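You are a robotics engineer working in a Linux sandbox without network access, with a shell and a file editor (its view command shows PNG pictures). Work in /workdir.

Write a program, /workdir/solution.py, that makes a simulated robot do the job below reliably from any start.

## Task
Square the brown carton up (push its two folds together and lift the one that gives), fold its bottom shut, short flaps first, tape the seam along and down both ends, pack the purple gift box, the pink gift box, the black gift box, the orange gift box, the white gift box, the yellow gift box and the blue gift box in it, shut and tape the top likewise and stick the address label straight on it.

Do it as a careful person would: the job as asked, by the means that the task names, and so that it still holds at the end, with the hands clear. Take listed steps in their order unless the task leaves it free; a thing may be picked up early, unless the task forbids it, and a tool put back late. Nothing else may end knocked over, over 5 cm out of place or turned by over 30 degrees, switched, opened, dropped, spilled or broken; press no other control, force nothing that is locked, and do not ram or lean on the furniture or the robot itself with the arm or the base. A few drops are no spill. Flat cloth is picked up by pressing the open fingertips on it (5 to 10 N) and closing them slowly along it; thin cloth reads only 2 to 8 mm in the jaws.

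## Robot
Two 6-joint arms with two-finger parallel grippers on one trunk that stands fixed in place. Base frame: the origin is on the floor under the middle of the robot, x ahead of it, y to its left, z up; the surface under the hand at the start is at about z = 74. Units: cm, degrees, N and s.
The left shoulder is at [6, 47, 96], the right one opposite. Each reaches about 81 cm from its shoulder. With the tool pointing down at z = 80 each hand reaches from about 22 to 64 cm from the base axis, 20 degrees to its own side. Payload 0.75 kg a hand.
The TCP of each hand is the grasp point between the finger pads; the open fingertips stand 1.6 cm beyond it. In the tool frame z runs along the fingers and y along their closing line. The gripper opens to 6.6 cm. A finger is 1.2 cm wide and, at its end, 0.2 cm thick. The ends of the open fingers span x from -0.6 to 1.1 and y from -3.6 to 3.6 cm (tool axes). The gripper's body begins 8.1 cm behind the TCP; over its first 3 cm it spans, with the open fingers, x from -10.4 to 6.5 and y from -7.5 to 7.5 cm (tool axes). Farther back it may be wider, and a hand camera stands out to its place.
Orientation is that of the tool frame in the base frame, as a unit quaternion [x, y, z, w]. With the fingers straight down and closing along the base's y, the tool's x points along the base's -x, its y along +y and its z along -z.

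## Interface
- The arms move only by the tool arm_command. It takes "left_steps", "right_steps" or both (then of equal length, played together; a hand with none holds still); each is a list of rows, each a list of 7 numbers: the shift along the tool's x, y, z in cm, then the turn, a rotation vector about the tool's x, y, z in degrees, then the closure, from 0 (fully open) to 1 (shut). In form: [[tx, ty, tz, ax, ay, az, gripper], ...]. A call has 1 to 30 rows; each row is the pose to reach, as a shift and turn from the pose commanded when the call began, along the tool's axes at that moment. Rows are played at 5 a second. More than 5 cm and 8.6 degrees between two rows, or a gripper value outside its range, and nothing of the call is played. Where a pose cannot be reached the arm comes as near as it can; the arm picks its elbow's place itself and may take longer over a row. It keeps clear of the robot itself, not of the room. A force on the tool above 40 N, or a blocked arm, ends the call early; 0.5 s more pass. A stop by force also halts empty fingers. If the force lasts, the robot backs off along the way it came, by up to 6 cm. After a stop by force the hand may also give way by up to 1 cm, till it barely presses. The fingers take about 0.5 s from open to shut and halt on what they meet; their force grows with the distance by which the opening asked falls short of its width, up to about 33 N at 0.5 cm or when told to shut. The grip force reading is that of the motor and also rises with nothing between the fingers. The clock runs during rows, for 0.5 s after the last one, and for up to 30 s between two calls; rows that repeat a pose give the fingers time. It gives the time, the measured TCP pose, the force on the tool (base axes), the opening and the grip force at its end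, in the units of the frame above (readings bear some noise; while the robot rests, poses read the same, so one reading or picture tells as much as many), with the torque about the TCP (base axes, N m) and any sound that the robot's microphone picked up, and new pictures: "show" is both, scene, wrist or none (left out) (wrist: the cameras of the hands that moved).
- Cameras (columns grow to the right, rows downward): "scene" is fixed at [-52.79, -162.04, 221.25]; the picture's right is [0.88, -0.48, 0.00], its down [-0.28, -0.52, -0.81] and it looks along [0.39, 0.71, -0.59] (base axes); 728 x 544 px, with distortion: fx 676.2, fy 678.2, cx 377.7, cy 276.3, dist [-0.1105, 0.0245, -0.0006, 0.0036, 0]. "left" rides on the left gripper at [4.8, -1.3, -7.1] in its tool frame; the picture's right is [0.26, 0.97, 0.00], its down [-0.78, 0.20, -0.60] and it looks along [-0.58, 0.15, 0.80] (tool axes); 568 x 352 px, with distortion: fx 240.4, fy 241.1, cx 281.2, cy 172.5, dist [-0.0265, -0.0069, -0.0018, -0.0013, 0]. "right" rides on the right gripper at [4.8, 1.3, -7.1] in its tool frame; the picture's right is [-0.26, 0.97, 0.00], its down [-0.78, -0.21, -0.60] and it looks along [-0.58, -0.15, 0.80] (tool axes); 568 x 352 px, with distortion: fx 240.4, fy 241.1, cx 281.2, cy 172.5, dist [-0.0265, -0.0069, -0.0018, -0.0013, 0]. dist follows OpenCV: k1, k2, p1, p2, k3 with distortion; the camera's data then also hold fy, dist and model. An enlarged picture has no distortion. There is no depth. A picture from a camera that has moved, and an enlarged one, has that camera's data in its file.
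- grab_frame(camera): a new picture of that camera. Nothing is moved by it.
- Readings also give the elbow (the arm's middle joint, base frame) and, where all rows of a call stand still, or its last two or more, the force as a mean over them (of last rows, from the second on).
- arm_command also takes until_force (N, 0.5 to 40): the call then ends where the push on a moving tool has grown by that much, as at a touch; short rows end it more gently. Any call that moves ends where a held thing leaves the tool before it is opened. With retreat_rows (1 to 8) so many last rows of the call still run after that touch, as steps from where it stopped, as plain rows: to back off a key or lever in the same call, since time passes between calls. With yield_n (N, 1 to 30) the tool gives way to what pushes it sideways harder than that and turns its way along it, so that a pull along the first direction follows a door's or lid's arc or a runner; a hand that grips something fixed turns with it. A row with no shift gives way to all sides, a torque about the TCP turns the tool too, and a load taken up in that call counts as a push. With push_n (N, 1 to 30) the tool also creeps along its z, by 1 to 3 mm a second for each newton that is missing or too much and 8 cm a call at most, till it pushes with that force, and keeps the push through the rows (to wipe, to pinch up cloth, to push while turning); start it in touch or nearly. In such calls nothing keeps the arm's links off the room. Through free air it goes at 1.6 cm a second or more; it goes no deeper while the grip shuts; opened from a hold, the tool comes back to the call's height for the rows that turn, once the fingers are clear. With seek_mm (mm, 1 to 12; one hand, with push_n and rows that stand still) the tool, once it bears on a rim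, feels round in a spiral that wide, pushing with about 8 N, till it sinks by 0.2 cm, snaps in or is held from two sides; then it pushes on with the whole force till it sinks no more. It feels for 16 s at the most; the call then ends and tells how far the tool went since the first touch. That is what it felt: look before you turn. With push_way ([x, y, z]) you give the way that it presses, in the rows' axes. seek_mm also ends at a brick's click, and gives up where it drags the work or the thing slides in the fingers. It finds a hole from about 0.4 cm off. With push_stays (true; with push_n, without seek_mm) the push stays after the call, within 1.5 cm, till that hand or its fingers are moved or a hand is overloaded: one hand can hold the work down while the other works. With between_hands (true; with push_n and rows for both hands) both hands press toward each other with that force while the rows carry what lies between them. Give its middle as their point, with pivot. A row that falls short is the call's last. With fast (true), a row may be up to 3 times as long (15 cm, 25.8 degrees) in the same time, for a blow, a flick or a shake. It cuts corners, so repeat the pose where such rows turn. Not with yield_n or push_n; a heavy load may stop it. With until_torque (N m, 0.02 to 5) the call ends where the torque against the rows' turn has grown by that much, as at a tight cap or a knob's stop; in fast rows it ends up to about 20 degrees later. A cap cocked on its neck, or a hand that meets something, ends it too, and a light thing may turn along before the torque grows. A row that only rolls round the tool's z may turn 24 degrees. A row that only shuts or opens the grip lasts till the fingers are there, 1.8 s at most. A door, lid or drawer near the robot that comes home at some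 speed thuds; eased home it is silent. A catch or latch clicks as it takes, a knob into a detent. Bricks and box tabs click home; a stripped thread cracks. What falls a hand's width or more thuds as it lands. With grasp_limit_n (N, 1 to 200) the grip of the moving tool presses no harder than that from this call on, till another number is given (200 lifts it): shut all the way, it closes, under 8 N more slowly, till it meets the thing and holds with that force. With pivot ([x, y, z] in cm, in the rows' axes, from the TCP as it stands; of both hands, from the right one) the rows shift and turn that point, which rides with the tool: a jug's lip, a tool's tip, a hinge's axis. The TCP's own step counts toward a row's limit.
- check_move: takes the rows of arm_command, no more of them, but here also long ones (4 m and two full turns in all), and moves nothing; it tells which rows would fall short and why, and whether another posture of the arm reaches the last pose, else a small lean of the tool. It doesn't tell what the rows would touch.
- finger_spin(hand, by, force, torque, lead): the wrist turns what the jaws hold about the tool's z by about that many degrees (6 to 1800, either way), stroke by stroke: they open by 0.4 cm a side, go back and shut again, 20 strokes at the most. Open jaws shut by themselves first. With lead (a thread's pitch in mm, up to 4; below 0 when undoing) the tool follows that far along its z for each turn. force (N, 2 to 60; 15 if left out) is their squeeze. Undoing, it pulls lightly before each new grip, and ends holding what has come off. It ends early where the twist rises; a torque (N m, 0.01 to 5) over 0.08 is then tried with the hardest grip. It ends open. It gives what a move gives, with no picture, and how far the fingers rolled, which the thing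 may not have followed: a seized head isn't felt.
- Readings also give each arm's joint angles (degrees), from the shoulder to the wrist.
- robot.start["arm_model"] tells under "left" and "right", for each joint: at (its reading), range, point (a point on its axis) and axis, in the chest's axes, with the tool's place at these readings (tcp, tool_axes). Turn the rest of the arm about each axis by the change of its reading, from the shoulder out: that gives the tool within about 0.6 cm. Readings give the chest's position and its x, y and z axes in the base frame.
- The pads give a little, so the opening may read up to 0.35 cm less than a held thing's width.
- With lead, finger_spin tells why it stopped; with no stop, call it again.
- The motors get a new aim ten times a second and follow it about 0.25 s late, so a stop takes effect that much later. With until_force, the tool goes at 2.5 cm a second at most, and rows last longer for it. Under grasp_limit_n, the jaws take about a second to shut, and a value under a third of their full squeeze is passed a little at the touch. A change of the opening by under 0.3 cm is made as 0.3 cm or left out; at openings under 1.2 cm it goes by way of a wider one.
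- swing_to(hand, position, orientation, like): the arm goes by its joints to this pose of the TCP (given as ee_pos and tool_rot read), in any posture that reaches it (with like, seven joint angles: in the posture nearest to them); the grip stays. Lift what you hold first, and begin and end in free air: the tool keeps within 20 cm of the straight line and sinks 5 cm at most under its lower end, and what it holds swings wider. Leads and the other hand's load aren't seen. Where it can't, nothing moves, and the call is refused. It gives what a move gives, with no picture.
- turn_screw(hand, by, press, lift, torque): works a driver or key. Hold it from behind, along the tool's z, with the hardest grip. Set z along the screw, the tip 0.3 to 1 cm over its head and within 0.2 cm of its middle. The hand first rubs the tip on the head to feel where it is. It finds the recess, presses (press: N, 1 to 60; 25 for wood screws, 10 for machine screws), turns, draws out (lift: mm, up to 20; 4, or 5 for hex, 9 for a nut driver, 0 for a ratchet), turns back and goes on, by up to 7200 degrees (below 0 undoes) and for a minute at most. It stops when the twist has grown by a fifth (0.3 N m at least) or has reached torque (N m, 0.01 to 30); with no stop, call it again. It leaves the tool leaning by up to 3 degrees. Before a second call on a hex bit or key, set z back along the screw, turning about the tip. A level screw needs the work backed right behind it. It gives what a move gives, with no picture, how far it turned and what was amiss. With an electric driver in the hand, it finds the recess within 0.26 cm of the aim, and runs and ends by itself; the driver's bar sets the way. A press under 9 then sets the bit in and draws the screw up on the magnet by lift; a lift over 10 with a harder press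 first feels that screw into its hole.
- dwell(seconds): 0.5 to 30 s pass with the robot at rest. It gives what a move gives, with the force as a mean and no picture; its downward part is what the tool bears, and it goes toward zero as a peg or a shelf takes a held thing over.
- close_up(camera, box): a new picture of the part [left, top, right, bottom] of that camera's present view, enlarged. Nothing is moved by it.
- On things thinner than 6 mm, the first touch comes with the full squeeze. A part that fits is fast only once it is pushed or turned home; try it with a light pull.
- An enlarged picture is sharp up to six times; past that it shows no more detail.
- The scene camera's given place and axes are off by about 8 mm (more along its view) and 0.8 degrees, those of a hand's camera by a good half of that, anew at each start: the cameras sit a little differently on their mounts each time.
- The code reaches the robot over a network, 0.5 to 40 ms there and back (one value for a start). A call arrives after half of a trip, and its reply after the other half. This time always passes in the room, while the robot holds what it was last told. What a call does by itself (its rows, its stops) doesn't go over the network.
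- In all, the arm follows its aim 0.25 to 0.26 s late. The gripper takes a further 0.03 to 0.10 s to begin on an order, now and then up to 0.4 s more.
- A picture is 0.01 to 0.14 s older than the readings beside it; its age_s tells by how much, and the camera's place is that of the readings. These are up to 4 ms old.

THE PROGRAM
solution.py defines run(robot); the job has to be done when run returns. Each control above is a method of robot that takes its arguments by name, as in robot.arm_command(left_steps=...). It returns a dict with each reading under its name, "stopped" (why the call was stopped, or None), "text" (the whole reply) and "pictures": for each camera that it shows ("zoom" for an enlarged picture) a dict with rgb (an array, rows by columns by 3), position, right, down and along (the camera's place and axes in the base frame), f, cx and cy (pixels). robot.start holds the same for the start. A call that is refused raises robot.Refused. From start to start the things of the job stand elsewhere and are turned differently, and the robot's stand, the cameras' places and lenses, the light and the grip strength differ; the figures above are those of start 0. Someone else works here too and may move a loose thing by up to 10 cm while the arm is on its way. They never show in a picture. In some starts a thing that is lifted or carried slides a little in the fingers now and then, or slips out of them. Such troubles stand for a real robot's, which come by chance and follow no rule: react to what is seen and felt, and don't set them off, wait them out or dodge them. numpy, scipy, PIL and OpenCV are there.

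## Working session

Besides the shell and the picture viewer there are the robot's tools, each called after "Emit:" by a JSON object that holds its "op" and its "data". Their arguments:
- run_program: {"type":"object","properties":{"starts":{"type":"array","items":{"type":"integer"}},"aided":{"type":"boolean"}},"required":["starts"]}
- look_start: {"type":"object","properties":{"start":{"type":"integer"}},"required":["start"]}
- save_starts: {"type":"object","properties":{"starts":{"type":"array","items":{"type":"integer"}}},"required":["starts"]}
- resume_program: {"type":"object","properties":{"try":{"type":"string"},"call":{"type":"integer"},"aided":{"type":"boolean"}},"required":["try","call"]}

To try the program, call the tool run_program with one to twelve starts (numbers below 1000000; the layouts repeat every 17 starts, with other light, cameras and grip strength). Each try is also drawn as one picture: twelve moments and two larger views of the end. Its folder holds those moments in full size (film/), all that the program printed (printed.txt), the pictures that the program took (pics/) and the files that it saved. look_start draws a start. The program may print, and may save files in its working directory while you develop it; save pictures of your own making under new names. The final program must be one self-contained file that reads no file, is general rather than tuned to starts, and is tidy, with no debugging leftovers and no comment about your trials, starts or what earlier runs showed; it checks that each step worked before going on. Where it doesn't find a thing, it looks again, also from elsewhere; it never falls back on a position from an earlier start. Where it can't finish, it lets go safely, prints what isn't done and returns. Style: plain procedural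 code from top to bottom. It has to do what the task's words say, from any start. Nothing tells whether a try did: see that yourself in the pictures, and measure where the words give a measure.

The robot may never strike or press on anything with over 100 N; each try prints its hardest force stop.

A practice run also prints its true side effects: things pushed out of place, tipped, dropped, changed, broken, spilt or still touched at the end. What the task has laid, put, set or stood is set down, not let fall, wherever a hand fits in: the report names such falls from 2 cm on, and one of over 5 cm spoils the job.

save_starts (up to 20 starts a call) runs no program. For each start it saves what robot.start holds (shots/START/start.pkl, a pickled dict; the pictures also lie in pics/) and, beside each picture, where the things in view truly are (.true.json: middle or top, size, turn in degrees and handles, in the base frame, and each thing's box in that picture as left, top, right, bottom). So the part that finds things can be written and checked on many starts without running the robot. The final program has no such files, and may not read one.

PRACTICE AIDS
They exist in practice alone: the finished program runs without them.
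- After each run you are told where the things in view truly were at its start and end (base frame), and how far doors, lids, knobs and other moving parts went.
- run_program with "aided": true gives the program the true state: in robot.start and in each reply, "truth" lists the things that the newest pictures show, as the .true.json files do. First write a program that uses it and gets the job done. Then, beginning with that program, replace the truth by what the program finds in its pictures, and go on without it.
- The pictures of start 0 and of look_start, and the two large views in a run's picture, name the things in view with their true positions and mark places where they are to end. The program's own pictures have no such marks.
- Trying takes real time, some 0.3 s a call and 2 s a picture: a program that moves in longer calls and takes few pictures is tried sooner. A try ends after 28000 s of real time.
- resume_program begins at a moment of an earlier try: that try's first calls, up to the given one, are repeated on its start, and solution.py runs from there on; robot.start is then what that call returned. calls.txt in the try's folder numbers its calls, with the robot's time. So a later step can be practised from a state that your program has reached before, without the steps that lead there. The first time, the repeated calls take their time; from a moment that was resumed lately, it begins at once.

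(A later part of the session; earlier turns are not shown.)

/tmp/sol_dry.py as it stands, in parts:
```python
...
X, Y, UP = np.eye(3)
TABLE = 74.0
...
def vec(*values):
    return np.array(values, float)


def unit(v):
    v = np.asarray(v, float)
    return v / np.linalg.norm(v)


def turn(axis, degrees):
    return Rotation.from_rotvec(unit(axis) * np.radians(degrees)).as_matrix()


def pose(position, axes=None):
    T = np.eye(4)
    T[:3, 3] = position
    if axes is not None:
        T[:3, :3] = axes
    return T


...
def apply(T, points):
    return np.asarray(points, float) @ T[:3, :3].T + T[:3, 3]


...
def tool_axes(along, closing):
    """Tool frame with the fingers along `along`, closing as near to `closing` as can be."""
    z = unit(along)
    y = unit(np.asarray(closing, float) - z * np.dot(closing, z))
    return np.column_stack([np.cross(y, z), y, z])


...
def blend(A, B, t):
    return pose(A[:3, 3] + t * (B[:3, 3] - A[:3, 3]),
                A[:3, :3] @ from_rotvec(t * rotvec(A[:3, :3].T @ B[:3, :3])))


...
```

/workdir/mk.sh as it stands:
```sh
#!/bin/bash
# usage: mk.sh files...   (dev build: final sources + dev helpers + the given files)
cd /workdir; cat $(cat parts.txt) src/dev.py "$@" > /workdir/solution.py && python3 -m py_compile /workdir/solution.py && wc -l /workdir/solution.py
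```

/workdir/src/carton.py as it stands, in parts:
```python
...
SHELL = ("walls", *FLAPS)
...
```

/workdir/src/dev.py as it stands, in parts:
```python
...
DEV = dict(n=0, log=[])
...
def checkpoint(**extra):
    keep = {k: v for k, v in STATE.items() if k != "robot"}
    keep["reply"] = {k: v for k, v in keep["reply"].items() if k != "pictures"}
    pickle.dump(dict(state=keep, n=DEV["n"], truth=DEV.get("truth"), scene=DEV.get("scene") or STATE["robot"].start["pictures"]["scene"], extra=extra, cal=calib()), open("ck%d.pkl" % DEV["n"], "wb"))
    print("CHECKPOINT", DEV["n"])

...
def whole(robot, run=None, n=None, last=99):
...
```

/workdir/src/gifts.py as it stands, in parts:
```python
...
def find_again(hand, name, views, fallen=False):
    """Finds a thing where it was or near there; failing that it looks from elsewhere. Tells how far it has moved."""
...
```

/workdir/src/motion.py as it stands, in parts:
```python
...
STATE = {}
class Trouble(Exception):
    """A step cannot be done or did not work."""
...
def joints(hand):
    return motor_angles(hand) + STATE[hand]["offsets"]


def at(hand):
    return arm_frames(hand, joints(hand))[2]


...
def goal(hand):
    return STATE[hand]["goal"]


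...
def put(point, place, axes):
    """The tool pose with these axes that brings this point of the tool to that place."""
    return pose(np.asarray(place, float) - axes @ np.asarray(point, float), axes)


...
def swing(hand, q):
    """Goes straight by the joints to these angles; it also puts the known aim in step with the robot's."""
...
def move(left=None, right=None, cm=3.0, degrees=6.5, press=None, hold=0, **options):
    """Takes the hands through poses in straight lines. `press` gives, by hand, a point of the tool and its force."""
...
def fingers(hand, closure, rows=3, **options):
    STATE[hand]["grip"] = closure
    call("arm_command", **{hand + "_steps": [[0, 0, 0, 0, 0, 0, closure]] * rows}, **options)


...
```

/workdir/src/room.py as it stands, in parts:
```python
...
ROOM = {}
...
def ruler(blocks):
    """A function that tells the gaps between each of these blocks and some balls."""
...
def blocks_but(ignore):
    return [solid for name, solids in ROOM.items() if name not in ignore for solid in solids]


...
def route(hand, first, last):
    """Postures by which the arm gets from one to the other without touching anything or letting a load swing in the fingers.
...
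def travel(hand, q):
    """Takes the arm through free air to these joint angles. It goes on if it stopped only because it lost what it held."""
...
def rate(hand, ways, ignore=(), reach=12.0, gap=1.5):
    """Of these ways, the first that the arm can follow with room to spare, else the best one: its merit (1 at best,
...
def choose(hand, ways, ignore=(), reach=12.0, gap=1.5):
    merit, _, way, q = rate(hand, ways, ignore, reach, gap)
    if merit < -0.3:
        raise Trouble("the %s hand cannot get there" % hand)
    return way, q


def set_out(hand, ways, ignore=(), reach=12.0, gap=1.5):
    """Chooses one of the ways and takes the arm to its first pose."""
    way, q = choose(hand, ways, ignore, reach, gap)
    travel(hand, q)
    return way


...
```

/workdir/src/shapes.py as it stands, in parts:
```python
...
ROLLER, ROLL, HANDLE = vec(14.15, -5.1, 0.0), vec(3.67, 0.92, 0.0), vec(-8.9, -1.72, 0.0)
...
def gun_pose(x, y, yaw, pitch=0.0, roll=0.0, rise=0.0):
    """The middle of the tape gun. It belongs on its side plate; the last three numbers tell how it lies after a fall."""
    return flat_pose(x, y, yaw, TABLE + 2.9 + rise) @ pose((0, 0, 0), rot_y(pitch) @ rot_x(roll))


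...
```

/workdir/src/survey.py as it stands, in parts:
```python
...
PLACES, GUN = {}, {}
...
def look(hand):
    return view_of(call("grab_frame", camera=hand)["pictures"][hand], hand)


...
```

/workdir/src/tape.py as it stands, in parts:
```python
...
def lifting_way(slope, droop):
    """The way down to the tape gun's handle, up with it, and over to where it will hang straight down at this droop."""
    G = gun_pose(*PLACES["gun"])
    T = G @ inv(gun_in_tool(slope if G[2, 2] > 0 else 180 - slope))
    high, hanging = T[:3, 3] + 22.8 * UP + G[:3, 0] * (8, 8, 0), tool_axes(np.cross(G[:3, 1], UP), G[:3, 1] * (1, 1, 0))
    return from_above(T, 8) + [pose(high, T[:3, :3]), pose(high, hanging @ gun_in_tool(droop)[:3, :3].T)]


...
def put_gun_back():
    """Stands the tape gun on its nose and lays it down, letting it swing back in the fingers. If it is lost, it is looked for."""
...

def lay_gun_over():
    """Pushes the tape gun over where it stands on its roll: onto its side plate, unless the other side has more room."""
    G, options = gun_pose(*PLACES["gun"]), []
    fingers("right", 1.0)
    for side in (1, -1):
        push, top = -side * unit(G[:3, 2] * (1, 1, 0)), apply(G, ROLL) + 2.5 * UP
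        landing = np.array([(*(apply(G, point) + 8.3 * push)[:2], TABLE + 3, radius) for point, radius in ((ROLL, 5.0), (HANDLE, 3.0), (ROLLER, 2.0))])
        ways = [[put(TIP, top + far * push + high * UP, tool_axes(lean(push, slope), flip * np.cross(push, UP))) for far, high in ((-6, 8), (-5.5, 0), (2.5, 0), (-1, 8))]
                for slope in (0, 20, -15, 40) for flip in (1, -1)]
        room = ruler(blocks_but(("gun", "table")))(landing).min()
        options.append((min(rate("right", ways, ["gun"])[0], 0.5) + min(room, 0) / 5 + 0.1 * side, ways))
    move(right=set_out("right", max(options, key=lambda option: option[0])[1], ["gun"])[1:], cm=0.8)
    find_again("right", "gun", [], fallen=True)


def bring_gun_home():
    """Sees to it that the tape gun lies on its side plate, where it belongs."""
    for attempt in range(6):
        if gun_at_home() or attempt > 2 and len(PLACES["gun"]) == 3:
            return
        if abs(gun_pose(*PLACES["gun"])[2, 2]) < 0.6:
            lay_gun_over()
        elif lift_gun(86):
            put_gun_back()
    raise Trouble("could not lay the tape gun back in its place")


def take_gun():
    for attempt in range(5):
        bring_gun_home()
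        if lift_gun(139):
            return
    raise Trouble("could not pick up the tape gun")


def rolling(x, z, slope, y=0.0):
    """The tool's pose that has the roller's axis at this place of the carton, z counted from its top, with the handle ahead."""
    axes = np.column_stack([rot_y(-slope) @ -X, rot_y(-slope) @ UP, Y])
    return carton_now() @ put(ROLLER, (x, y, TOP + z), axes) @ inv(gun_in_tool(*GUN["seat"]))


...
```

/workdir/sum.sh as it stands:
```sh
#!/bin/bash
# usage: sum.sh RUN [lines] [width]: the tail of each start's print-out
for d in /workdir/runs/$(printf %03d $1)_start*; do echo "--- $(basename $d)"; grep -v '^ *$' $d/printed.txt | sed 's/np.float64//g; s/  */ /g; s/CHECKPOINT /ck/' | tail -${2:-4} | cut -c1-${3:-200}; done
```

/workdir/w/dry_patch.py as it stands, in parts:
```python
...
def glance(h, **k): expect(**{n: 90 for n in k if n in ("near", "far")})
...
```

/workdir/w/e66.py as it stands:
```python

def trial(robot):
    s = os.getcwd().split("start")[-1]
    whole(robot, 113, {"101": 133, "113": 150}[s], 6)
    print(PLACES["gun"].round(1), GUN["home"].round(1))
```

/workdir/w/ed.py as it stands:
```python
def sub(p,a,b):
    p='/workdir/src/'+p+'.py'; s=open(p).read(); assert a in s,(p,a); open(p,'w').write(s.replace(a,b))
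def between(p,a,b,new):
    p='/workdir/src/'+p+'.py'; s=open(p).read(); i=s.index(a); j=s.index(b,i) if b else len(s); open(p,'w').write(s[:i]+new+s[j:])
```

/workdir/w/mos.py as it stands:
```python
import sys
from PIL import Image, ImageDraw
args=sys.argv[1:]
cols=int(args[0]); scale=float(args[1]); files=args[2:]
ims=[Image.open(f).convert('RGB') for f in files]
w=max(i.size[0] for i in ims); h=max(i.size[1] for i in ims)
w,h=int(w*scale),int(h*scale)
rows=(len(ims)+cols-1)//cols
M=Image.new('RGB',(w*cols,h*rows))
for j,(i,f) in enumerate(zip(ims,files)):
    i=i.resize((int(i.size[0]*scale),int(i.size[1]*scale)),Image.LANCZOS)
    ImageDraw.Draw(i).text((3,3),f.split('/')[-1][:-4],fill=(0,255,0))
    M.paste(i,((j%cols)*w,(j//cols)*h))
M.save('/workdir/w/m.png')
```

View /workdir/w/m.png

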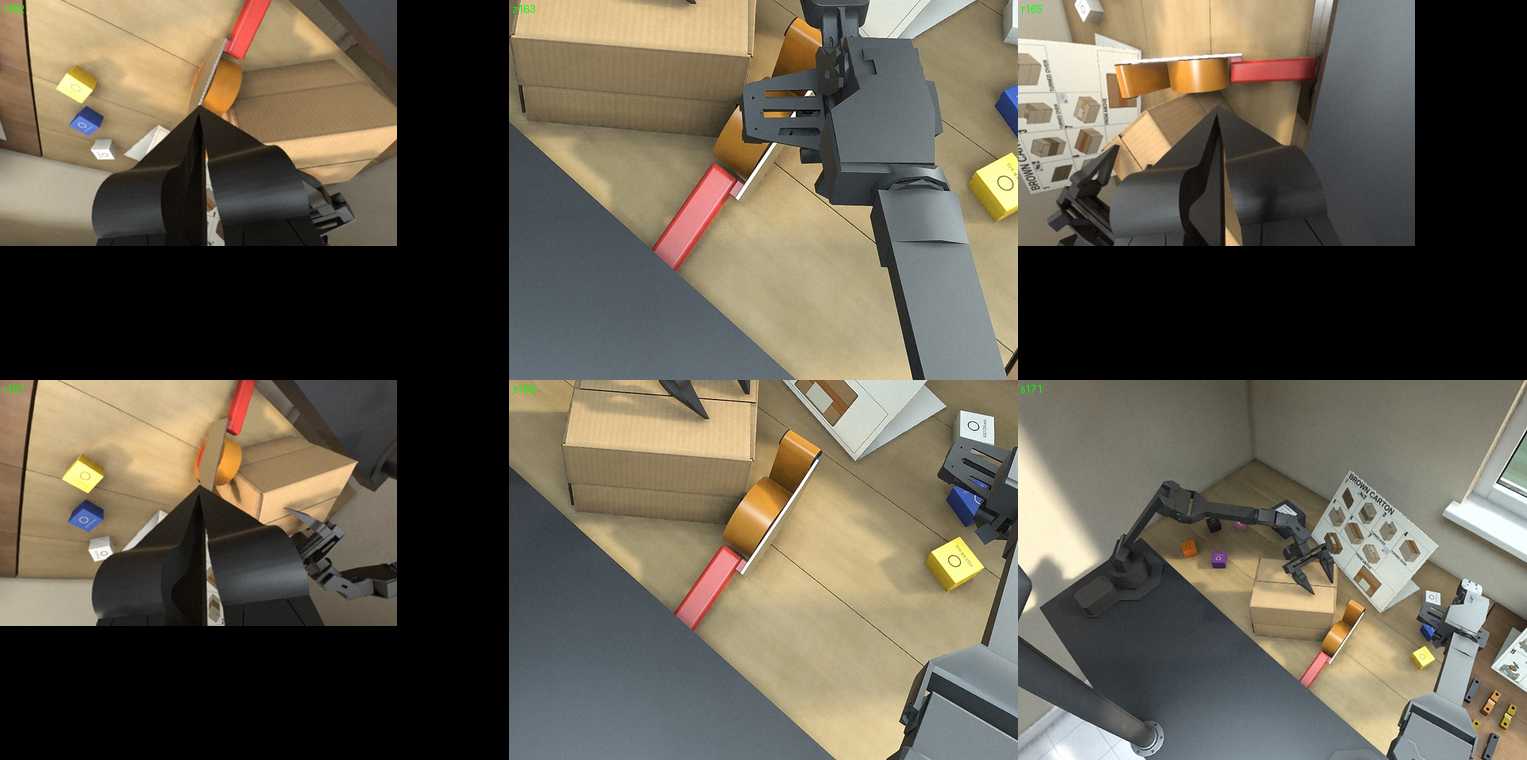

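```bash
cd /workdir; cat > /tmp/ed4.py <<'E'
import sys; sys.path.insert(0,'/workdir/w')
from ed import *
between('tape','def lay_gun_over():','def bring_gun_home','''def rolling_over_ways(G, fall):
    """The open hand comes down on the handle of the tape gun that stands on its roll, and rolls it over in this direction."""
    foot, ways = vec(*(apply(G, ROLL) + 2.5 * fall)[:2], TABLE), []
    for angle, x, slope, flip in [(a, x, s, f) for a in (70, 55, 42) for x in (1, 3.5, -3) for s in (0, 20, -20, 40, -40) for f in (1, -1)]:
        T = put((0.25, 0, 0.4), apply(G, HANDLE + x * X), tool_axes(turn(G[:3, 2], slope) @ tool_axes(G[:3, 2], -UP)[:, 1], flip * G[:3, 2]))
        way = [pose(foot + 0.3 * t * UP, turn(np.cross(UP, fall), t * angle)) @ pose(-foot) @ T for t in np.linspace(0, 1, 5)]
        ways.append([T @ pose((0, 0, -8))] + way + [way[-1] @ pose((0, 0, -7))])
    return ways


def lay_gun_over():
    """Lays the tape gun over where it stands on its roll: onto its side plate, unless there is only room on the other side."""
    G, options = gun_pose(*PLACES["gun"]), []
    fingers("right", 0.0)
    for side in (1, -1):
        fall = -side * unit(G[:3, 2] * (1, 1, 0))
        landing = np.array([(*(apply(G, point) + 8.3 * fall)[:2], TABLE + 3, radius) for point, radius in ((ROLL, 5.0), (HANDLE, 3.0), (ROLLER, 2.0))])
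        merit, _, way, q = rate("right", rolling_over_ways(G, fall), ["gun"], reach=8, gap=0.5)
        options.append((min(merit, 0.3) + min(ruler(blocks_but(("gun", "table")))(landing).min(), 0) / 8 + 0.1 * side, way, q))
    merit, way, q = max(options, key=lambda option: option[0])
    if merit < -2:
        raise Trouble("the tape gun is out of reach")
    travel("right", q)
    move(right=way[1], cm=1.5)
    fingers("right", 1.0, 5, grasp_limit_n=200)
    move(right=way[2:-1], cm=1.0, degrees=4)
    fingers("right", 0.0)
    move(right=goal("right") @ pose((0, 0, -7)), cm=0.7)
    find_again("right", "gun", [], fallen=True)


''')
E
python3 /tmp/ed4.py; ./mk.sh w/e66.py
```

```text
2626 /workdir/solution.py
```

Emit:
{"op": "resume_program", "data": {"try": "113_start101", "call": 133, "aided": true}}

```text
start 101: the program ran to its end; ended at 369 s after 76 calls; force stops 0; side effects: none; picture: runs/116_start101/film.png
truly, at the start (base frame, cm): brown carton middle [41.7, 14.0, 74.2], turned -99.0 degrees; purple gift box middle [33.9, 35.4, 75.9], turned 133.0 degrees; brown carton inside top [37.3, 14.7, 82.8], turned -99.0 degrees; pink gift box middle [23.8, 7.2, 75.9], turned -96.0 degrees; black gift box middle [44.5, 51.4, 75.9], turned -22.0 degrees; orange gift box middle [29.5, 48.3, 75.9], turned -25.0 degrees; white gift box middle [72.1, -32.2, 75.9], turned 28.0 degrees; yellow gift box middle [51.0, -40.5, 75.9], turned 69.0 degrees; blue gift box middle [61.6, -37.9, 75.9], turned 155.0 degrees; address label middle [62.4, 30.8, 81.5], turned -97.0 degrees; brown carton back wall middle [39.0, -2.8, 75.2], turned to 178.0 degrees (shut 90.0, open 0.0); brown carton back bottom flap middle [29.7, -1.2, 75.2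], turned to 0.0 degrees (shut 90.0, open 0.0); red tape gun middle [37.6, -24.3, 76.9], turned -1.0 degrees; brown carton back top flap middle [48.2, -4.3, 75.2], turned to 0.0 degrees (shut 90.0, open 0.0); brown carton left wall middle [42.3, 17.4, 74.9], turned to 2.0 degrees (shut 90.0, open 0.0); brown carton left bottom flap middle [33.4, 18.9, 74.9], turned to 0.0 degrees (shut 90.0, open 0.0)
truly, at the end (base frame, cm): brown carton middle [29.5, -7.5, 87.6], turned -50.0 degrees; purple gift box middle [33.9, 35.4, 75.9], turned 133.0 degrees; brown carton inside top [36.1, -1.9, 92.1], turned -50.0 degrees; pink gift box middle [53.2, 44.1, 75.9], turned 87.0 degrees; black gift box middle [44.5, 51.4, 75.9], turned -22.0 degrees; orange gift box middle [29.5, 48.3, 75.9], turned -25.0 degrees; white gift box middle [72.1, -32.2, 75.9], turned 28.0 degrees; yellow gift box middle [51.0, -40.5, 75.9], turned 69.0 degrees; blue gift box middle [61.6, -37.9, 75.9], turned 155.0 degrees; address label middle [62.4, 30.8, 81.5], turned -97.0 degrees; brown carton left wall middle [28.4, 7.2, 87.6], turned to 87.7 degrees (shut 90.0, open 0.0); brown carton left bottom flap middle [31.0, 3.8, 91.4], turned to 101.9 degrees (shut 90.0, open 0.0); brown carton right wall middle [44.2, -11.4, 87.6], turned to 87.7 degrees (shut 90.0, open 0.0); brown carton right bottom flap middle [41.6, -8.1, 91.4], turned to 102.0 degrees (shut 90.0, open 0.0); brown carton left top flap middle [28.4, 7.2, 78.7], turned to -0.0 degrees (shut 90.0, open 0.0); brown carton back bottom flap middle [39.8, 0.4, 92.7], turned to 90.5 degrees (shut 90.0, open 0.0)
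truly, parts that move: brown carton back wall turns from 90 (shut) to 0 (open) degrees: 178 at the start, 92.3 to 178 on the way, 92.3 at the end; brown carton back bottom flap turns from 90 (shut) to 0 (open) degrees: 0 at the start, 0 to 90.6 on the way, 90.5 at the end; brown carton back top flap turns from 90 (shut) to 0 (open) degrees: 0 at the start, 0 to 0 on the way, 0 at the end; brown carton left wall turns from 90 (shut) to 0 (open) degrees: 2 at the start, 2 to 87.7 on the way, 87.7 at the end; brown carton left bottom flap turns from 90 (shut) to 0 (open) degrees: 0 at the start, 0 to 102.7 on the way, 101.9 at the end; brown carton right bottom flap turns from 90 (shut) to 0 (open) degrees: 102.8 at the start, 102 to 102.8 on the way, 102 at the end; brown carton front bottom flap turns from 90 (shut) to 0 (open) degrees: 90.6 at the start, 90.5 to 90.6 on the way, 90.5 at the end; brown carton right wall turns from 90 (shut) to 0 (open) degrees: 87.7 at the start, 87.7 to 87.7 on the way, 87.7 at the end
```

```bash
cd /workdir; ./sum.sh 116 22
```

```text
--- 116_start101
gun [142.8 0.8 1.3 0.2 0.1] 0.7 0.77
gun [148.7 0.8 1.3 0.1 0.2] 4.1 0.5
gun [140. 0.8 1.2 0. -0.1] 1.0 0.5
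gun [141.9 0.7 1.1 0. 1.2] 0.9 0.88
glance [ 36.7 -2. -52.2 3. 90.6 89.6 106.7 107. ] 0.72
glance [ 36.8 -1.9 -52.9 2.5 89.5 89.5 106.6 107. ] 0.7
glance [ 36.8 -1.8 -52.4 1.9 91.6 90.9 106.7 106.9] 0.67
gun [142.6 1. 1.6 0.5 0.5] 0.2 0.69
gun [144.4 1.2 1.1 -1.4 -4.6] 0.3 0.52
inspect [ 36.9 -2.3 -50. 1.9 90.5 87.9 106.9 107.2] [(0.68)]
tape [0.56 0.55 0.54 0.55 0.55 0.56 0.54 0.54 0.45 0.29 0.1 0. ]
tape [0.56 0.55 0.54 0.55 0.55 0.56 0.54 0.54 0.54 0.54 0.1 0. ]
tape [0.56 0.55 0.54 0.55 0.55 0.56 0.54 0.55 0.54 0.54 0.52 0.52]
== 5 tape_shut t=368 ck209
ALL DONE
[ 40. -24.2 0.3] [ 37.9 -24.5 -0.7]
```

```bash
cd /workdir; cat > w/e67.py <<'E'

def drop_test(rng, kind):
    if kind == 0:
        fingers("right", 0.0)
        way = lifting_way(20, 139); set_out("right", [way], ["gun"], gap=0.8)
        move(right=way[1], cm=1.5); fingers("right", 1.0, 5, grasp_limit_n=200)
        del ROOM["gun"], PLACES["gun"]
        t = rng.uniform(0.5, 1.8)
        move(right=[blend(way[1], way[2], t)] if t < 1 else [way[2], blend(way[2], way[3], t - 1)], cm=2.0)
    else:
        take_gun()
        stroke = [rolling(-17.5, -1, 88)]
        q = choose("right", [stroke], (*SHELL, "left"))[1]
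        stop = route("right", joints("right"), q)[0]
        t = rng.uniform(0.0, 0.9)
        swing("right", joints("right") + t * (stop - joints("right")))
    print("DROP", DEV["n"], kind, round(t, 2), at("right")[:3, 3].round())
    fingers("right", 0.0); fingers("right", 1.0)
    STATE["right"]["halted"] = at("right")
    put_gun_back()
    bring_gun_home()
    glance(look("left"))
    print("home", DEV["n"], (PLACES["gun"] - GUN["home"]).round(1)); checkpoint()

def trial(robot):
    whole(robot, last=5)
    rng = np.random.default_rng(int(os.getcwd().split("start")[-1]))
    for k in range(5):
        drop_test(rng, k % 2)
E
./mk.sh w/e67.py
```

```text
2650 /workdir/solution.py
```

Emit:
{"op": "run_program", "data": {"starts": [1,3,7,16], "aided": true}}

```text
start 1: the program ran to its end; ended at 534 s after 324 calls; force stops 0; side effects: none; picture: runs/117_start1/film.png
truly, at the start (base frame, cm): purple gift box middle [39.5, 37.2, 75.9], turned 177.0 degrees; pink gift box middle [30.2, 45.6, 75.9], turned 7.0 degrees; black gift box middle [40.0, 18.0, 75.9], turned -179.0 degrees; orange gift box middle [39.1, 26.9, 75.9], turned -58.0 degrees; white gift box middle [36.0, -53.7, 75.9], turned 112.0 degrees; yellow gift box middle [46.6, -52.8, 75.9], turned 26.0 degrees; blue gift box middle [65.2, -34.3, 75.9], turned 8.0 degrees; address label middle [58.0, 26.2, 81.5], turned -123.0 degrees; brown carton back wall middle [41.1, -17.0, 75.2], turned to 178.0 degrees (shut 90.0, open 0.0); brown carton back bottom flap middle [31.7, -17.3, 75.2], turned to 0.0 degrees (shut 90.0, open 0.0); brown carton right wall middle [41.2, -20.5, 74.5], turned to 2.0 degrees (shut 90.0, open 0.0); brown carton right bottom flap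 middle [32.3, -20.8, 74.5], turned to -0.0 degrees (shut 90.0, open 0.0); brown carton back top flap middle [50.5, -16.7, 75.2], turned to 0.0 degrees (shut 90.0, open 0.0); brown carton right top flap middle [50.2, -20.2, 74.5], turned to -0.0 degrees (shut 90.0, open 0.0); red tape gun middle [41.3, -39.7, 76.9], turned 7.0 degrees; brown carton front bottom flap middle [31.2, -0.3, 74.2], turned to 0.0 degrees (shut 90.0, open 0.0)
truly, at the end (base frame, cm): brown carton middle [28.2, -5.7, 87.6], turned -55.0 degrees; purple gift box middle [39.5, 37.2, 75.9], turned 177.0 degrees; pink gift box middle [30.2, 45.6, 75.9], turned 7.0 degrees; black gift box middle [27.4, 24.2, 75.9], turned 132.0 degrees; orange gift box middle [39.1, 26.9, 75.9], turned -58.0 degrees; white gift box middle [36.0, -53.7, 75.9], turned 112.0 degrees; yellow gift box middle [46.6, -52.8, 75.9], turned 26.0 degrees; blue gift box middle [65.2, -34.3, 75.9], turned 8.0 degrees; address label middle [58.0, 26.2, 81.5], turned -123.0 degrees; red tape gun middle [42.8, -39.5, 76.9], turned 7.0 degrees; red spring middle [31.7, -67.0, 75.0], turned -90.0 degrees; brown carton right wall middle [42.5, -11.0, 87.6], turned to 87.7 degrees (shut 90.0, open 0.0); tall bronze bearing middle [41.2, -67.0, 75.3], turned -90.0 degrees; brown carton left bottom flap middle [30.9, 5.4, 91.7], turned to 97.7 degrees (shut 90.0, open 0.0); brown carton back bottom flap middle [40.0, 1.7, 95.3], turned to 53.2 degrees (shut 90.0, open 0.0); brown carton right bottom flap middle [40.2, -7.4, 91.7], turned to 98.3 degrees (shut 90.0, open 0.0)
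truly, parts that move: brown carton back wall turns from 90 (shut) to 0 (open) degrees: 178 at the start, 45 to 178 on the way, 92.3 at the end; brown carton back bottom flap turns from 90 (shut) to 0 (open) degrees: 0 at the start, -4.4 to 90.6 on the way, 53.2 at the end; brown carton right wall turns from 90 (shut) to 0 (open) degrees: 2 at the start, 2 to 135 on the way, 87.7 at the end; brown carton right bottom flap turns from 90 (shut) to 0 (open) degrees: -0 at the start, -0 to 163.2 on the way, 98.3 at the end; brown carton back top flap turns from 90 (shut) to 0 (open) degrees: 0 at the start, 0 to 0 on the way, 0 at the end; brown carton right top flap turns from 90 (shut) to 0 (open) degrees: -0 at the start, -0 to 1.1 on the way, 1.1 at the end; brown carton front bottom flap turns from 90 (shut) to 0 (open) degrees: 0 at the start, -1.5 to 90.6 on the way, 58.6 at the end; brown carton left wall turns from 90 (shut) to 0 (open) degrees: 2 at the start, 2 to 135 on the way, 87.7 at the end

start 3: the program ran to its end; ended at 389 s after 244 calls; force stops 1, the hardest at 40 N; side effects: none; picture: runs/117_start3/film.png
truly, at the start (base frame, cm): brown carton middle [44.7, 7.5, 74.2], turned -90.0 degrees; purple gift box middle [29.1, 28.2, 75.9], turned 43.0 degrees; brown carton inside top [40.2, 7.5, 82.8], turned -90.0 degrees; pink gift box middle [43.8, 35.4, 75.9], turned 57.0 degrees; black gift box middle [47.3, 26.9, 75.9], turned 132.0 degrees; orange gift box middle [38.2, 45.4, 75.9], turned -161.0 degrees; white gift box middle [40.8, -47.3, 75.9], turned -148.0 degrees; yellow gift box middle [50.3, -52.8, 75.9], turned 74.0 degrees; blue gift box middle [66.9, -32.2, 75.9], turned 7.0 degrees; address label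 middle [56.2, 31.0, 81.5], turned -90.0 degrees; label feeder middle [58.8, 31.0, 77.7], turned -90.0 degrees; brown carton back bottom flap middle [35.3, -9.5, 75.2], turned to 0.0 degrees (shut 90.0, open 0.0); brown carton right bottom flap middle [35.7, -13.0, 74.5], turned to -0.0 degrees (shut 90.0, open 0.0); brown carton left wall middle [44.7, 11.0, 74.9], turned to 2.0 degrees (shut 90.0, open 0.0); brown carton left bottom flap middle [35.7, 11.0, 74.9], turned to 0.0 degrees (shut 90.0, open 0.0); brown carton back wall middle [44.7, -9.5, 75.2], turned to 178.0 degrees (shut 90.0, open 0.0)
truly, at the end (base frame, cm): brown carton middle [30.0, -6.1, 87.6], turned -51.0 degrees; brown carton inside top [36.7, -0.6, 92.1], turned -51.0 degrees; pink gift box middle [51.8, 46.4, 75.9], turned -1.0 degrees; orange gift box middle [38.2, 45.4, 75.9], turned -161.0 degrees; white gift box middle [40.8, -47.3, 75.9], turned -148.0 degrees; yellow gift box middle [50.3, -52.8, 75.9], turned 74.0 degrees; blue gift box middle [66.9, -32.2, 75.9], turned 7.0 degrees; address label middle [56.2, 31.0, 81.5], turned -90.0 degrees; brown carton front bottom flap middle [32.7, -3.9, 95.3], turned to 53.6 degrees (shut 90.0, open 0.0); brown carton right bottom flap middle [41.7, -6.8, 91.7], turned to 98.3 degrees (shut 90.0, open 0.0); brown carton right wall middle [44.4, -10.1, 87.6], turned to 89.8 degrees (shut 90.0, open 0.0); brown carton back bottom flap middle [40.8, 2.6, 95.3], turned to 53.4 degrees (shut 90.0, open 0.0); brown carton left bottom flap middle [31.8, 5.5, 91.7], turned to 98.0 degrees (shut 90.0, open 0.0); brown carton right top flap middle [44.4, -10.1, 78.7], turned to -0.1 degrees (shut 90.0, open 0.0); red tape gun middle [53.1, -11.8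, 78.9], turned -109.0 degrees; brown carton front top flap middle [30.0, -6.1, 78.3], turned to 0.5 degrees (shut 90.0, open 0.0)
truly, parts that move: brown carton back bottom flap turns from 90 (shut) to 0 (open) degrees: 0 at the start, -4.9 to 90.6 on the way, 53.4 at the end; brown carton right bottom flap turns from 90 (shut) to 0 (open) degrees: -0 at the start, -0 to 163.2 on the way, 98.3 at the end; brown carton left wall turns from 90 (shut) to 0 (open) degrees: 2 at the start, 2 to 135 on the way, 87.7 at the end; brown carton left bottom flap turns from 90 (shut) to 0 (open) degrees: 0 at the start, 0 to 162.7 on the way, 98 at the end; brown carton back wall turns from 90 (shut) to 0 (open) degrees: 178 at the start, 45 to 178 on the way, 90.2 at the end; brown carton right wall turns from 90 (shut) to 0 (open) degrees: 2 at the start, 2 to 135 on the way, 89.8 at the end; brown carton front bottom flap turns from 90 (shut) to 0 (open) degrees: 0 at the start, -1.5 to 90.6 on the way, 53.6 at the end; brown carton back top flap turns from 90 (shut) to 0 (open) degrees: 0 at the start, 0 to 0 on the way, 0 at the end

start 7: the program ran to its end; ended at 293 s after 165 calls; force stops 1, the hardest at 40 N; side effects: none; picture: runs/117_start7/film.png
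truly, at the start (base frame, cm): purple gift box middle [26.1, 29.6, 75.9], turned -142.0 degrees; brown carton inside top [30.6, 5.5, 82.8], turned -91.0 degrees; pink gift box middle [28.9, 42.7, 75.9], turned 164.0 degrees; black gift box middle [42.0, 24.6, 75.9], turned 43.0 degrees; orange gift box middle [38.4, 36.3, 75.9], turned 101.0 degrees; white gift box middle [46.4, -51.6, 75.9], turned 138.0 degrees; yellow gift box middle [57.4, -51.5, 75.9], turned 12.0 degrees; blue gift box middle [37.9, -51.8, 75.9], turned 98.0 degrees; address label middle [57.4, 27.1, 81.5], turned -67.0 degrees; brown carton right top flap middle [43.7, -15.2, 74.5], turned to -0.0 degrees (shut 90.0, open 0.0); brown carton back top flap middle [44.2, -11.7, 75.2], turned to 0.0 degrees (shut 90.0, open 0.0); red tape gun middle [45.7, -32.9, 76.9], turned 30.0 degrees; brown carton back wall middle [34.8, -11.5, 75.2], turned to 178.0 degrees (shut 90.0, open 0.0); brown carton left wall middle [35.2, 9.0, 74.9], turned to 2.0 degrees (shut 90.0, open 0.0); brown carton left bottom flap middle [26.2, 9.1, 74.9], turned to 0.0 degrees (shut 90.0, open 0.0); brown carton left top flap middle [44.2, 8.8, 74.9], turned to 0.0 degrees (shut 90.0, open 0.0)
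truly, at the end (base frame, cm): brown carton middle [28.9, -7.6, 87.6], turned -53.0 degrees; purple gift box middle [26.1, 29.6, 75.9], turned -142.0 degrees; brown carton inside top [35.8, -2.3, 92.1], turned -53.0 degrees; pink gift box middle [28.9, 42.7, 75.9], turned 164.0 degrees; black gift box middle [51.0, 41.5, 75.9], turned -8.0 degrees; orange gift box middle [38.4, 36.3, 75.9], turned 101.0 degrees; white gift box middle [46.4, -51.6, 75.9], turned 138.0 degrees; yellow gift box middle [57.4, -51.5, 75.9], turned 12.0 degrees; blue gift box middle [38.2, -52.1, 75.9], turned 99.0 degrees; address label middle [57.4, 27.1, 81.5], turned -67.0 degrees; red tape gun middle [44.1, -41.2, 76.9], turned 30.0 degrees; brown carton right wall middle [43.4, -12.3, 87.6], turned to 88.0 degrees (shut 90.0, open 0.0); tall bronze bearing middle [41.2, -62.0, 75.3], turned -90.0 degrees; brown carton right bottom flap middle [40.9, -8.8, 91.7], turned to 98.4 degrees (shut 90.0, open 0.0); red spring middle [31.7, -62.0, 75.0], turned -90.0 degrees; dark bearing cap middle [52.7, -62.5, 74.9], turned -87.0 degrees
truly, parts that move: brown carton right top flap turns from 90 (shut) to 0 (open) degrees: -0 at the start, -0 to 0.1 on the way, 0.1 at the end; brown carton back top flap turns from 90 (shut) to 0 (open) degrees: 0 at the start, 0 to 0 on the way, 0 at the end; brown carton back wall turns from 90 (shut) to 0 (open) degrees: 178 at the start, 45 to 178 on the way, 92 at the end; brown carton left wall turns from 90 (shut) to 0 (open) degrees: 2 at the start, 2 to 135 on the way, 87.7 at the end; brown carton left bottom flap turns from 90 (shut) to 0 (open) degrees: 0 at the start, 0 to 162.7 on the way, 102 at the end; brown carton left top flap turns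 from 90 (shut) to 0 (open) degrees: 0 at the start, 0 to 0 on the way, -0 at the end; brown carton right bottom flap turns from 90 (shut) to 0 (open) degrees: -0 at the start, -0 to 163.4 on the way, 98.4 at the end; brown carton back bottom flap turns from 90 (shut) to 0 (open) degrees: 0 at the start, -4.2 to 90.6 on the way, 58 at the end

start 16: the program ran to its end; ended at 352 s after 171 calls; force stops 0; side effects: none; picture: runs/117_start16/film.png
truly, at the start (base frame, cm): brown carton middle [41.7, 14.0, 74.2], turned -99.0 degrees; purple gift box middle [33.8, 35.4, 75.9], turned 133.0 degrees; brown carton inside top [37.3, 14.7, 82.8], turned -99.0 degrees; pink gift box middle [23.8, 7.2, 75.9], turned -96.0 degrees; black gift box middle [44.5, 51.4, 75.9], turned -22.0 degrees; orange gift box middle [29.4, 48.3, 75.9], turned -25.0 degrees; white gift box middle [72.1, -32.1, 75.9], turned 28.0 degrees; yellow gift box middle [51.0, -40.5, 75.9], turned 69.0 degrees; blue gift box middle [61.6, -37.9, 75.9], turned 155.0 degrees; address label middle [62.4, 30.8, 81.5], turned -97.0 degrees; brown carton left bottom flap middle [33.4, 18.9, 74.9], turned to 0.0 degrees (shut 90.0, open 0.0); brown carton left wall middle [42.3, 17.5, 74.9], turned to 2.0 degrees (shut 90.0, open 0.0); brown carton front bottom flap middle [32.5, 15.5, 74.2], turned to 0.0 degrees (shut 90.0, open 0.0); brown carton back bottom flap middle [29.7, -1.2, 75.2], turned to 0.0 degrees (shut 90.0, open 0.0); brown carton right bottom flap middle [29.5, -4.8, 74.5], turned to -0.0 degrees (shut 90.0, open 0.0); brown carton back wall middle [39.0, -2.8, 75.2], turned to 178.0 degrees (shut 90.0, open 0.0)
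truly, at the end (base frame, cm): brown carton middle [39.1, -10.5, 86.1], turned -100.0 degrees; purple gift box middle [33.8, 35.4, 75.9], turned 133.0 degrees; pink gift box middle [53.1, 44.2, 75.9], turned 86.0 degrees; black gift box middle [44.5, 51.4, 75.9], turned -22.0 degrees; orange gift box middle [29.4, 48.3, 75.9], turned -25.0 degrees; white gift box middle [72.1, -32.1, 75.9], turned 28.0 degrees; yellow gift box middle [51.3, -41.6, 75.9], turned 79.0 degrees; blue gift box middle [61.6, -37.9, 75.9], turned 155.0 degrees; address label middle [62.4, 30.8, 81.5], turned -97.0 degrees; brown carton right wall middle [40.2, -4.4, 98.0], turned to 101.9 degrees (shut 90.0, open 0.0); brown carton front top flap middle [48.4, -12.2, 86.1], turned to -0.0 degrees (shut 90.0, open 0.0); brown carton front bottom flap middle [29.9, -8.9, 86.1], turned to -1.5 degrees (shut 90.0, open 0.0); brown carton right top flap middle [49.1, -6.0, 97.9], turned to 1.5 degrees (shut 90.0, open 0.0); brown carton right bottom flap middle [31.4, -2.8, 97.9], turned to 1.6 degrees (shut 90.0, open 0.0); red tape gun middle [37.2, -30.7, 76.9], turned -35.0 degrees; brown carton back wall middle [42.2, 6.6, 86.1], turned to 78.1 degrees (shut 90.0, open 0.0)
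truly, parts that move: brown carton left bottom flap turns from 90 (shut) to 0 (open) degrees: 0 at the start, 0 to 0.3 on the way, 0.3 at the end; brown carton left wall turns from 90 (shut) to 0 (open) degrees: 2 at the start, 2 to 135 on the way, 111.6 at the end; brown carton front bottom flap turns from 90 (shut) to 0 (open) degrees: 0 at the start, -1.5 to 0.5 on the way, -1.5 at the end; brown carton back bottom flap turns from 90 (shut) to 0 (open) degrees: 0 at the start, 0 to 0.1 on the way, 0.1 at the end; brown carton right bottom flap turns from 90 (shut) to 0 (open) degrees: -0 at the start, -0 to 6.3 on the way, 1.6 at the end; brown carton back wall turns from 90 (shut) to 0 (open) degrees: 178 at the start, 45 to 178 on the way, 78.1 at the end; brown carton left top flap turns from 90 (shut) to 0 (open) degrees: 0 at the start, 0 to 0 on the way, 0 at the end; brown carton front top flap turns from 90 (shut) to 0 (open) degrees: 0 at the start, 0 to 0 on the way, -0 at the end
```

```bash
cd /workdir; for s in 1 3 7 16; do echo "-- $s"; sed -n '/== [14] /,$p' runs/117_start$s/printed.txt | grep -v '^ *$' | grep -v "^gun\|^==\|^glance" | sed 's/np.float64//g; s/  */ /g; s/CHECKPOINT /ck/' | cut -c1-190; done
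```

```text
-- 1
inspect [ 36.4 -2.6 -50.4 2.7 1. -0.5 -1.4 -0.6] [(0.58), (0.18)]
inspect [ 36.1 -2.5 -50.5 2.2 -2.4 -2.5 107. 107.8] [(0.67)]
ALL DONE
DROP 147 0 1.17 [ 42. -42. 100.]
fallen [ 33.3 -24. 23.3 -2.4 179.4 0.2] 0.51/0.07 0.52/0.07 0.49/0.08 0.31/0.08
fallen [ 33.5 -23.7 23.1 -3.9 177.7 -0.2] 0.58/0.10 0.58/0.10 0.58/0.10 0.58/0.10
home 190 [-0.5 -0.4 1.9]
ck190
DROP 202 1 0.86 [ 37. -17. 128.]
fallen [ 33. -33.2 41.1 -20.2 -85.8 2.3] 0.65/0.18 0.66/0.18 0.39/0.21 0.36/0.21
fallen [ 39. -36.7 31.3 -0.1 -0.1 0.1] 0.84/0.32 0.84/0.32 0.83/0.31 0.84/0.30
home 255 [ 1.1 -0.1 0.3]
ck255
DROP 260 0 0.69 [ 40. -42. 93.]
fallen [ 41. -43.8 10.8 -0.2 -0.1 0. ] 0.79/0.34 0.79/0.34 0.80/0.33 0.79/0.33
home 297 [ 1.2 -0.1 0.5]
ck297
TROUBLE 308 the right hand cannot get there ['drop_test', 'choose']
ck308
stopped: out of reach
-- 3
inspect [ 36.8 -2.3 -49.9 3.4 0.7 0.8 -1.2 -0.7] [(0.69), (0.14)]
inspect [ 36.7 -2.1 -50.8 1.9 -1.1 -1.6 107.7 108.1] [(0.74)]
ALL DONE
DROP 166 0 0.61 [ 42. -35. 91.]
fallen [ 44.7 -36.4 5.2 -0.1 0.3 0. ] 0.88/0.39 0.88/0.38 0.44/0.39 0.42/0.40
home 203 [ 0.3 -0.1 -0.4]
ck203
DROP 215 1 0.21 [ 49. -30. 107.]
fallen [ 51.1 -16.1 -104.7 -21.2 -90.5 1.9] 0.73/0.32 0.72/0.32 0.72/0.32 0.72/0.32
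TROUBLE 234 the right hand cannot reach [55. -9. 79.] ['drop_test', 'bring_gun_home', 'lay_gun_over', 'move', 'move', 'plan_rows', 'next_row']
ck234
stopped: stopped in row 4 (right hand): the force on the tool passed its limit at 40 N (the readings are from after the stop); the commanded pose is now the measured one
-- 7
inspect [ 36.1 -2.4 -50.5 2.9 0. -0.3 -0.2 0.4] [(0.78), (0.13)]
inspect [ 36.1 -2.3 -51. 2. -1.5 -1.3 103.7 104.9] [(0.71)]
ALL DONE
DROP 139 0 1.31 [ 47. -34. 100.]
fallen [ 44.2 -41. 30.9 0. -0. 0.1] 0.90/0.33 0.90/0.32 0.22/0.38 0.24/0.37
TROUBLE 159 the right hand cannot reach [ 39. -46. 85.] ['drop_test', 'bring_gun_home', 'lift_gun', 'move', 'move', 'plan_rows', 'next_row']
ck159
While clearing the right hand: the right hand cannot reach [ 39. -46. 88.]
-- 16
```

```bash
cd /workdir; grep -B3 "TROUBLE 308" runs/117_start1/printed.txt | cut -c1-150; grep -v '^ *$' runs/117_start16/printed.txt | sed 's/np.float64//g; s/  */ /g; s/CHECKPOINT /ck/' | cut -c1-170; python3 w/mos.py 3 0.7 runs/117_start3/s235.png $(ls runs/117_start3/z2[23]*.png | tail -1) runs/117_start7/s160.png $(ls runs/117_start16/z*.png | tail -n +8 | head -6)
```

```text
home 297 [ 1.2 -0.1  0.5]
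CHECKPOINT 297
gun [145.8   1.    0.9   0.1  -0. ] 0.4 0.48
TROUBLE 308 the right hand cannot get there ['drop_test', 'choose']
ck44
 vs truth: pur 0.6 -0.1 -1; pin 0.4 -0.2 0; bla 0.7 -0.1 -1; ora 0.7 -0.1 -0; whi 0.2 -0.5 -0; yel 0.1 -0.3 0; blu 0.2 -0.4 -0
== 0 lay_ready t=120 ck67
stopped: stopped in row 8 (left hand): the force on the tool changed by as much as was asked; the commanded pose now lies on the row's line, as far along as the tool got
stopped: stopped in row 14 (right hand): the force on the tool changed by as much as was asked; the commanded pose now lies on the row's line, as far along as the tool go
inspect [ 39. 6.2 -108.5 11.4 1.2 -0.5 0.1 -0.5] [(0.61), (0.53), (0.25), (0.68)]
inspect [ 37.6 5. -114.1 15. -1.7 -2.3 2.7 1.6] [(0.47), (0.58), (0.54), (0.18)]
inspect [ 34.6 -1.9 -114.3 -9.2 -0.6 -0.6 2. 2.1] [(0.57), (0.52), (0.51), (0.7)]
stopped: stopped in row 6 (left hand): the force on the tool changed by as much as was asked; the commanded pose now lies on the row's line, as far along as the tool got
inspect [ 32.3 -2. -100.8 89.2 -0.6 -0.3 2. 2.1] [(0.2), (0.19), (0.21), (0.31)]
inspect [ 41.6 0.6 -100.5 23.7 5.2 -3.4 1.3 4.8] [(0.22), (0.29), (0.24), (0.22)]
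inspect [ 43.5 -3.4 -97.6 89.4 1.9 -3.2 2.4 1.8] [(0.21), (0.18), (0.18), (0.28)]
TROUBLE 164 the carton is not as it should be ['whole', 'square', 'inspect']
ck164
```

View /workdir/w/m.png

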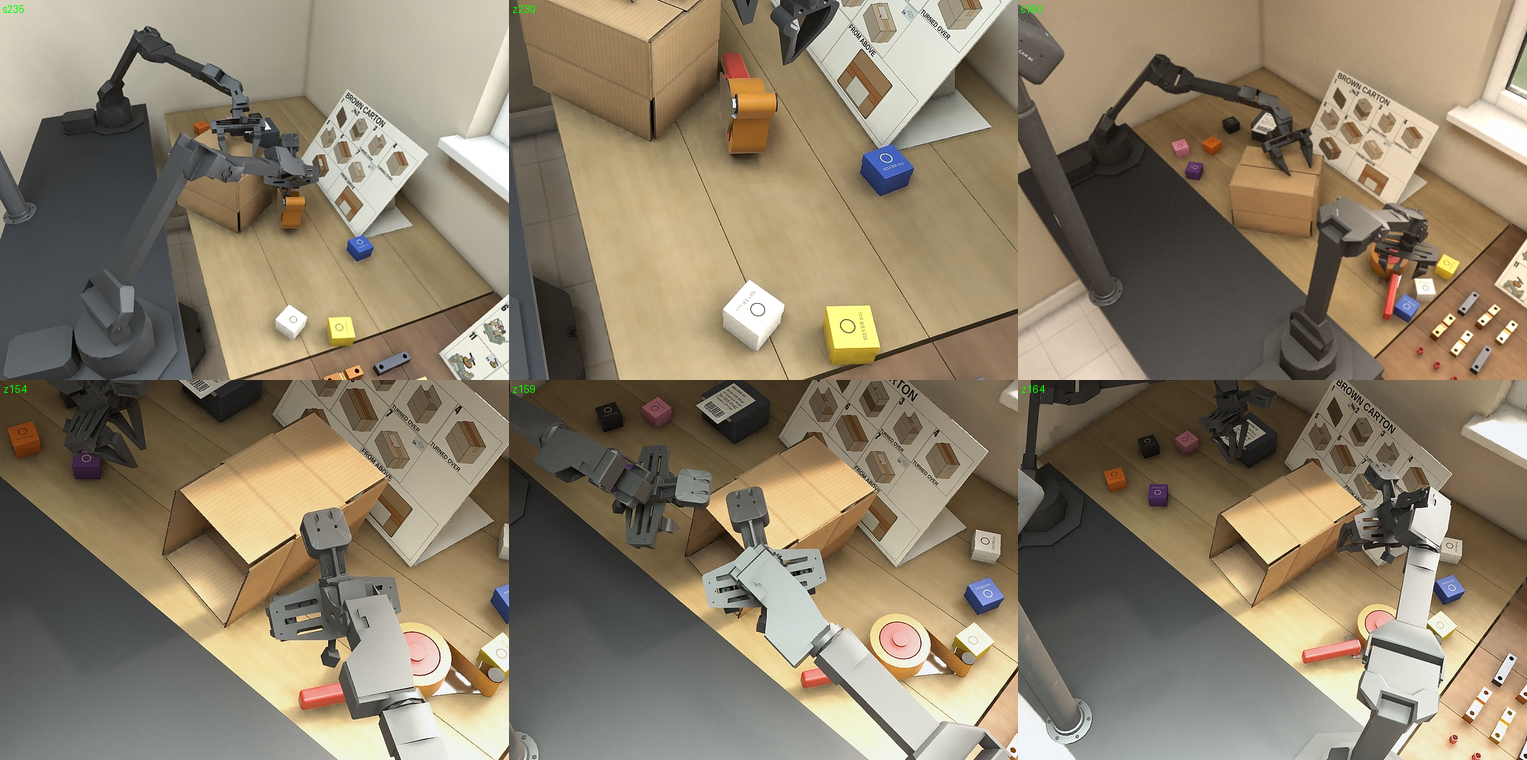

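```bash
cd /workdir; for d in runs/09[0-9]_start* runs/1[01][0-9]_start*; do f=$d/printed.txt; grep -q '== 0 lay' $f 2>/dev/null || continue; echo "$(basename $d | sed 's/_start/ /'): $(sed -n '/== 0 lay/,/== 1 sq/p' $f | grep -E '^inspect|^stopped|TROUBLE' | sed 's/np.float64//g; s/stopped: stopped in row \([0-9]*\) (\(.\).*changed.*/\2\1/; s/stopped: stopped in row \([0-9]*\) (\(.\).*limit.*/\2\1F40/; s/inspect \[ *//; s/  */ /g' | awk '{ if (NF>4) printf "[%s %s %s sh%s] ", $1,$2,$3,$4; else printf "%s ", $1}' | cut -c1-200)"; done | tail -45
```

```text
091 1: [40.3 -5.6 -94.4 sh33.6] [39.6 -11.3 -98.6 sh-2.7] 
091 2: r9F40 [35.7 4.6 -90.5 sh-2.5] 
091 3: [44.3 3.2 -91.7 sh-2.] 
091 5: [36.5 -3.1 -90.4 sh27.7] [41.2 7.9 -98.3 sh33.4] [54.1 11.4 -72.4 sh-0.9] [TROUBLE 74 the shcarton] 
091 6: [44.1 -3. -97.6 sh18.] [41.6 -9.5 -106.5 sh8.7] 
097 10: [43.3 2.3 -94.4 sh-1.7] 
097 11: l5F40 [stopped: stopped in shrow] [32.7 13.3 -84. sh86.5] l5F40 [33.1 8.9 -82.2 sh-2.6] 
097 14: [42.6 -2.5 -99.3 sh-3.2] 
097 5: [38. -5.4 -100.3 sh-3.1] 
097 7: r9F40 r2F40 [35.3 2.4 -94.3 sh-3.5] 
097 8: [42.3 0.5 -97.2 sh-2.4] 
103 0: r14 [33.9 4.9 -89.2 sh43.4] [41.2 -12.2 -82.2 sh3.8] [41.2 -11.5 -82.4 sh5.8] [TROUBLE 115 the shcarton] 
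103 1: l8 r14 [44.6 -2.4 -82.6 sh-2.6] 
103 11: l8 r14 [38.7 6.6 -69. sh-2.7] 
103 2: l8 r14 r2F40 [34.8 4.6 -91.4 sh-2.6] 
103 3: r14 [43. 5.9 -91.6 sh-1.6] 
103 9: l8 r14 [34.3 -0.6 -83.1 sh0.9] 
106 0: l8 r14 [34.6 4.3 -74.3 sh87.5] l8 [36.4 0.6 -74.4 sh-3.5] 
106 11: l8 r14 [38.8 6.2 -69. sh-2.2] 
106 2: l8 r14 r2F40 [35.4 6.4 -92.5 sh4.4] 
106 3: r14 [44.2 2.1 -94.5 sh-2.1] 
106 4: [47.8 -3.4 -97.5 sh31.1] [47.2 -8.7 -97.6 sh-3.8] 
106 5: r14 [38.7 -6.3 -98.1 sh-3.7] 
106 6: l8 [46.6 -1.6 -82.9 sh-3.5] 
106 7: l8 r14 r2F40 [34.7 0.4 -91.4 sh-3.5] 
109 10: l8 r14 [42.2 -0.5 -96.7 sh-3.2] 
109 12: l8 r14 r2F40 [33.4 2.7 -95.8 sh-3.5] 
109 13: l8 r14 [35. 12.9 -93.9 sh9.9] l8 [35.1 10.2 -93.7 sh0.7] 
109 14: l8 r14 [42.7 -1.8 -98.5 sh-3.1] 
109 15: l8 [44.7 4.8 -85.7 sh-1.4] 
109 16: l8 r14 [39.8 7.8 -109.3 sh28.4] l8 r2F40 [37.5 2.5 -112.9 sh-3.] 
109 5: l8 r14 [39. -3.2 -96. sh-3.1] 
109 8: l8 r14 [44.3 3.5 -92.5 sh-2.] 
113 100: l8 [44.4 6.1 -83.7 sh-1.5] 
113 101: l8 r14 r2F40 [39.5 9. -107. sh-2.3] 
113 102: l8 r14 [35.5 0.5 -80.4 sh-3.4] 
113 103: l8 r14 [46.2 -3.1 -95.3 sh-3.4] 
113 104: l8 r2F40 [35.2 -0. -91.4 sh-4.2] [33.8 -2.3 -90.5 sh75.5] l8 [34.2 -4.6 -90.3 sh78.3] [43.1 -11.4 -95.2 sh39.3] [46.7 -0.7 -75.2 sh7.8] [TROUBLE 170 the shcarton] 
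113 111: l8 r14 [33.6 -3.1 -87.4 sh30.2] l8 [31.1 -12.5 -94.4 sh-3.3] 
113 113: l8 [37.9 6.5 -68.8 sh-4.] 
113 114: l8 r14 [32.7 0.2 -97.5 sh-3.2] 
117 1: [45.1 -2.3 -84. sh-2.3] 
117 16: l8 r14 [39. 6.2 -108.5 sh11.4] [37.6 5. -114.1 sh15.] [34.6 -1.9 -114.3 sh-9.2] l6 [32.3 -2. -100.8 sh89.2] [41.6 0.6 -100.5 sh23.7] [43.5 -3.4 -97.6 sh89.4] [TROUBLE 164 the shcarton] 
117 3: r14 [43. 5.6 -92.2 sh-1.5] 
117 7: l8 r14 r2F40 [34.8 0.6 -92.4 sh-3.5] 
```

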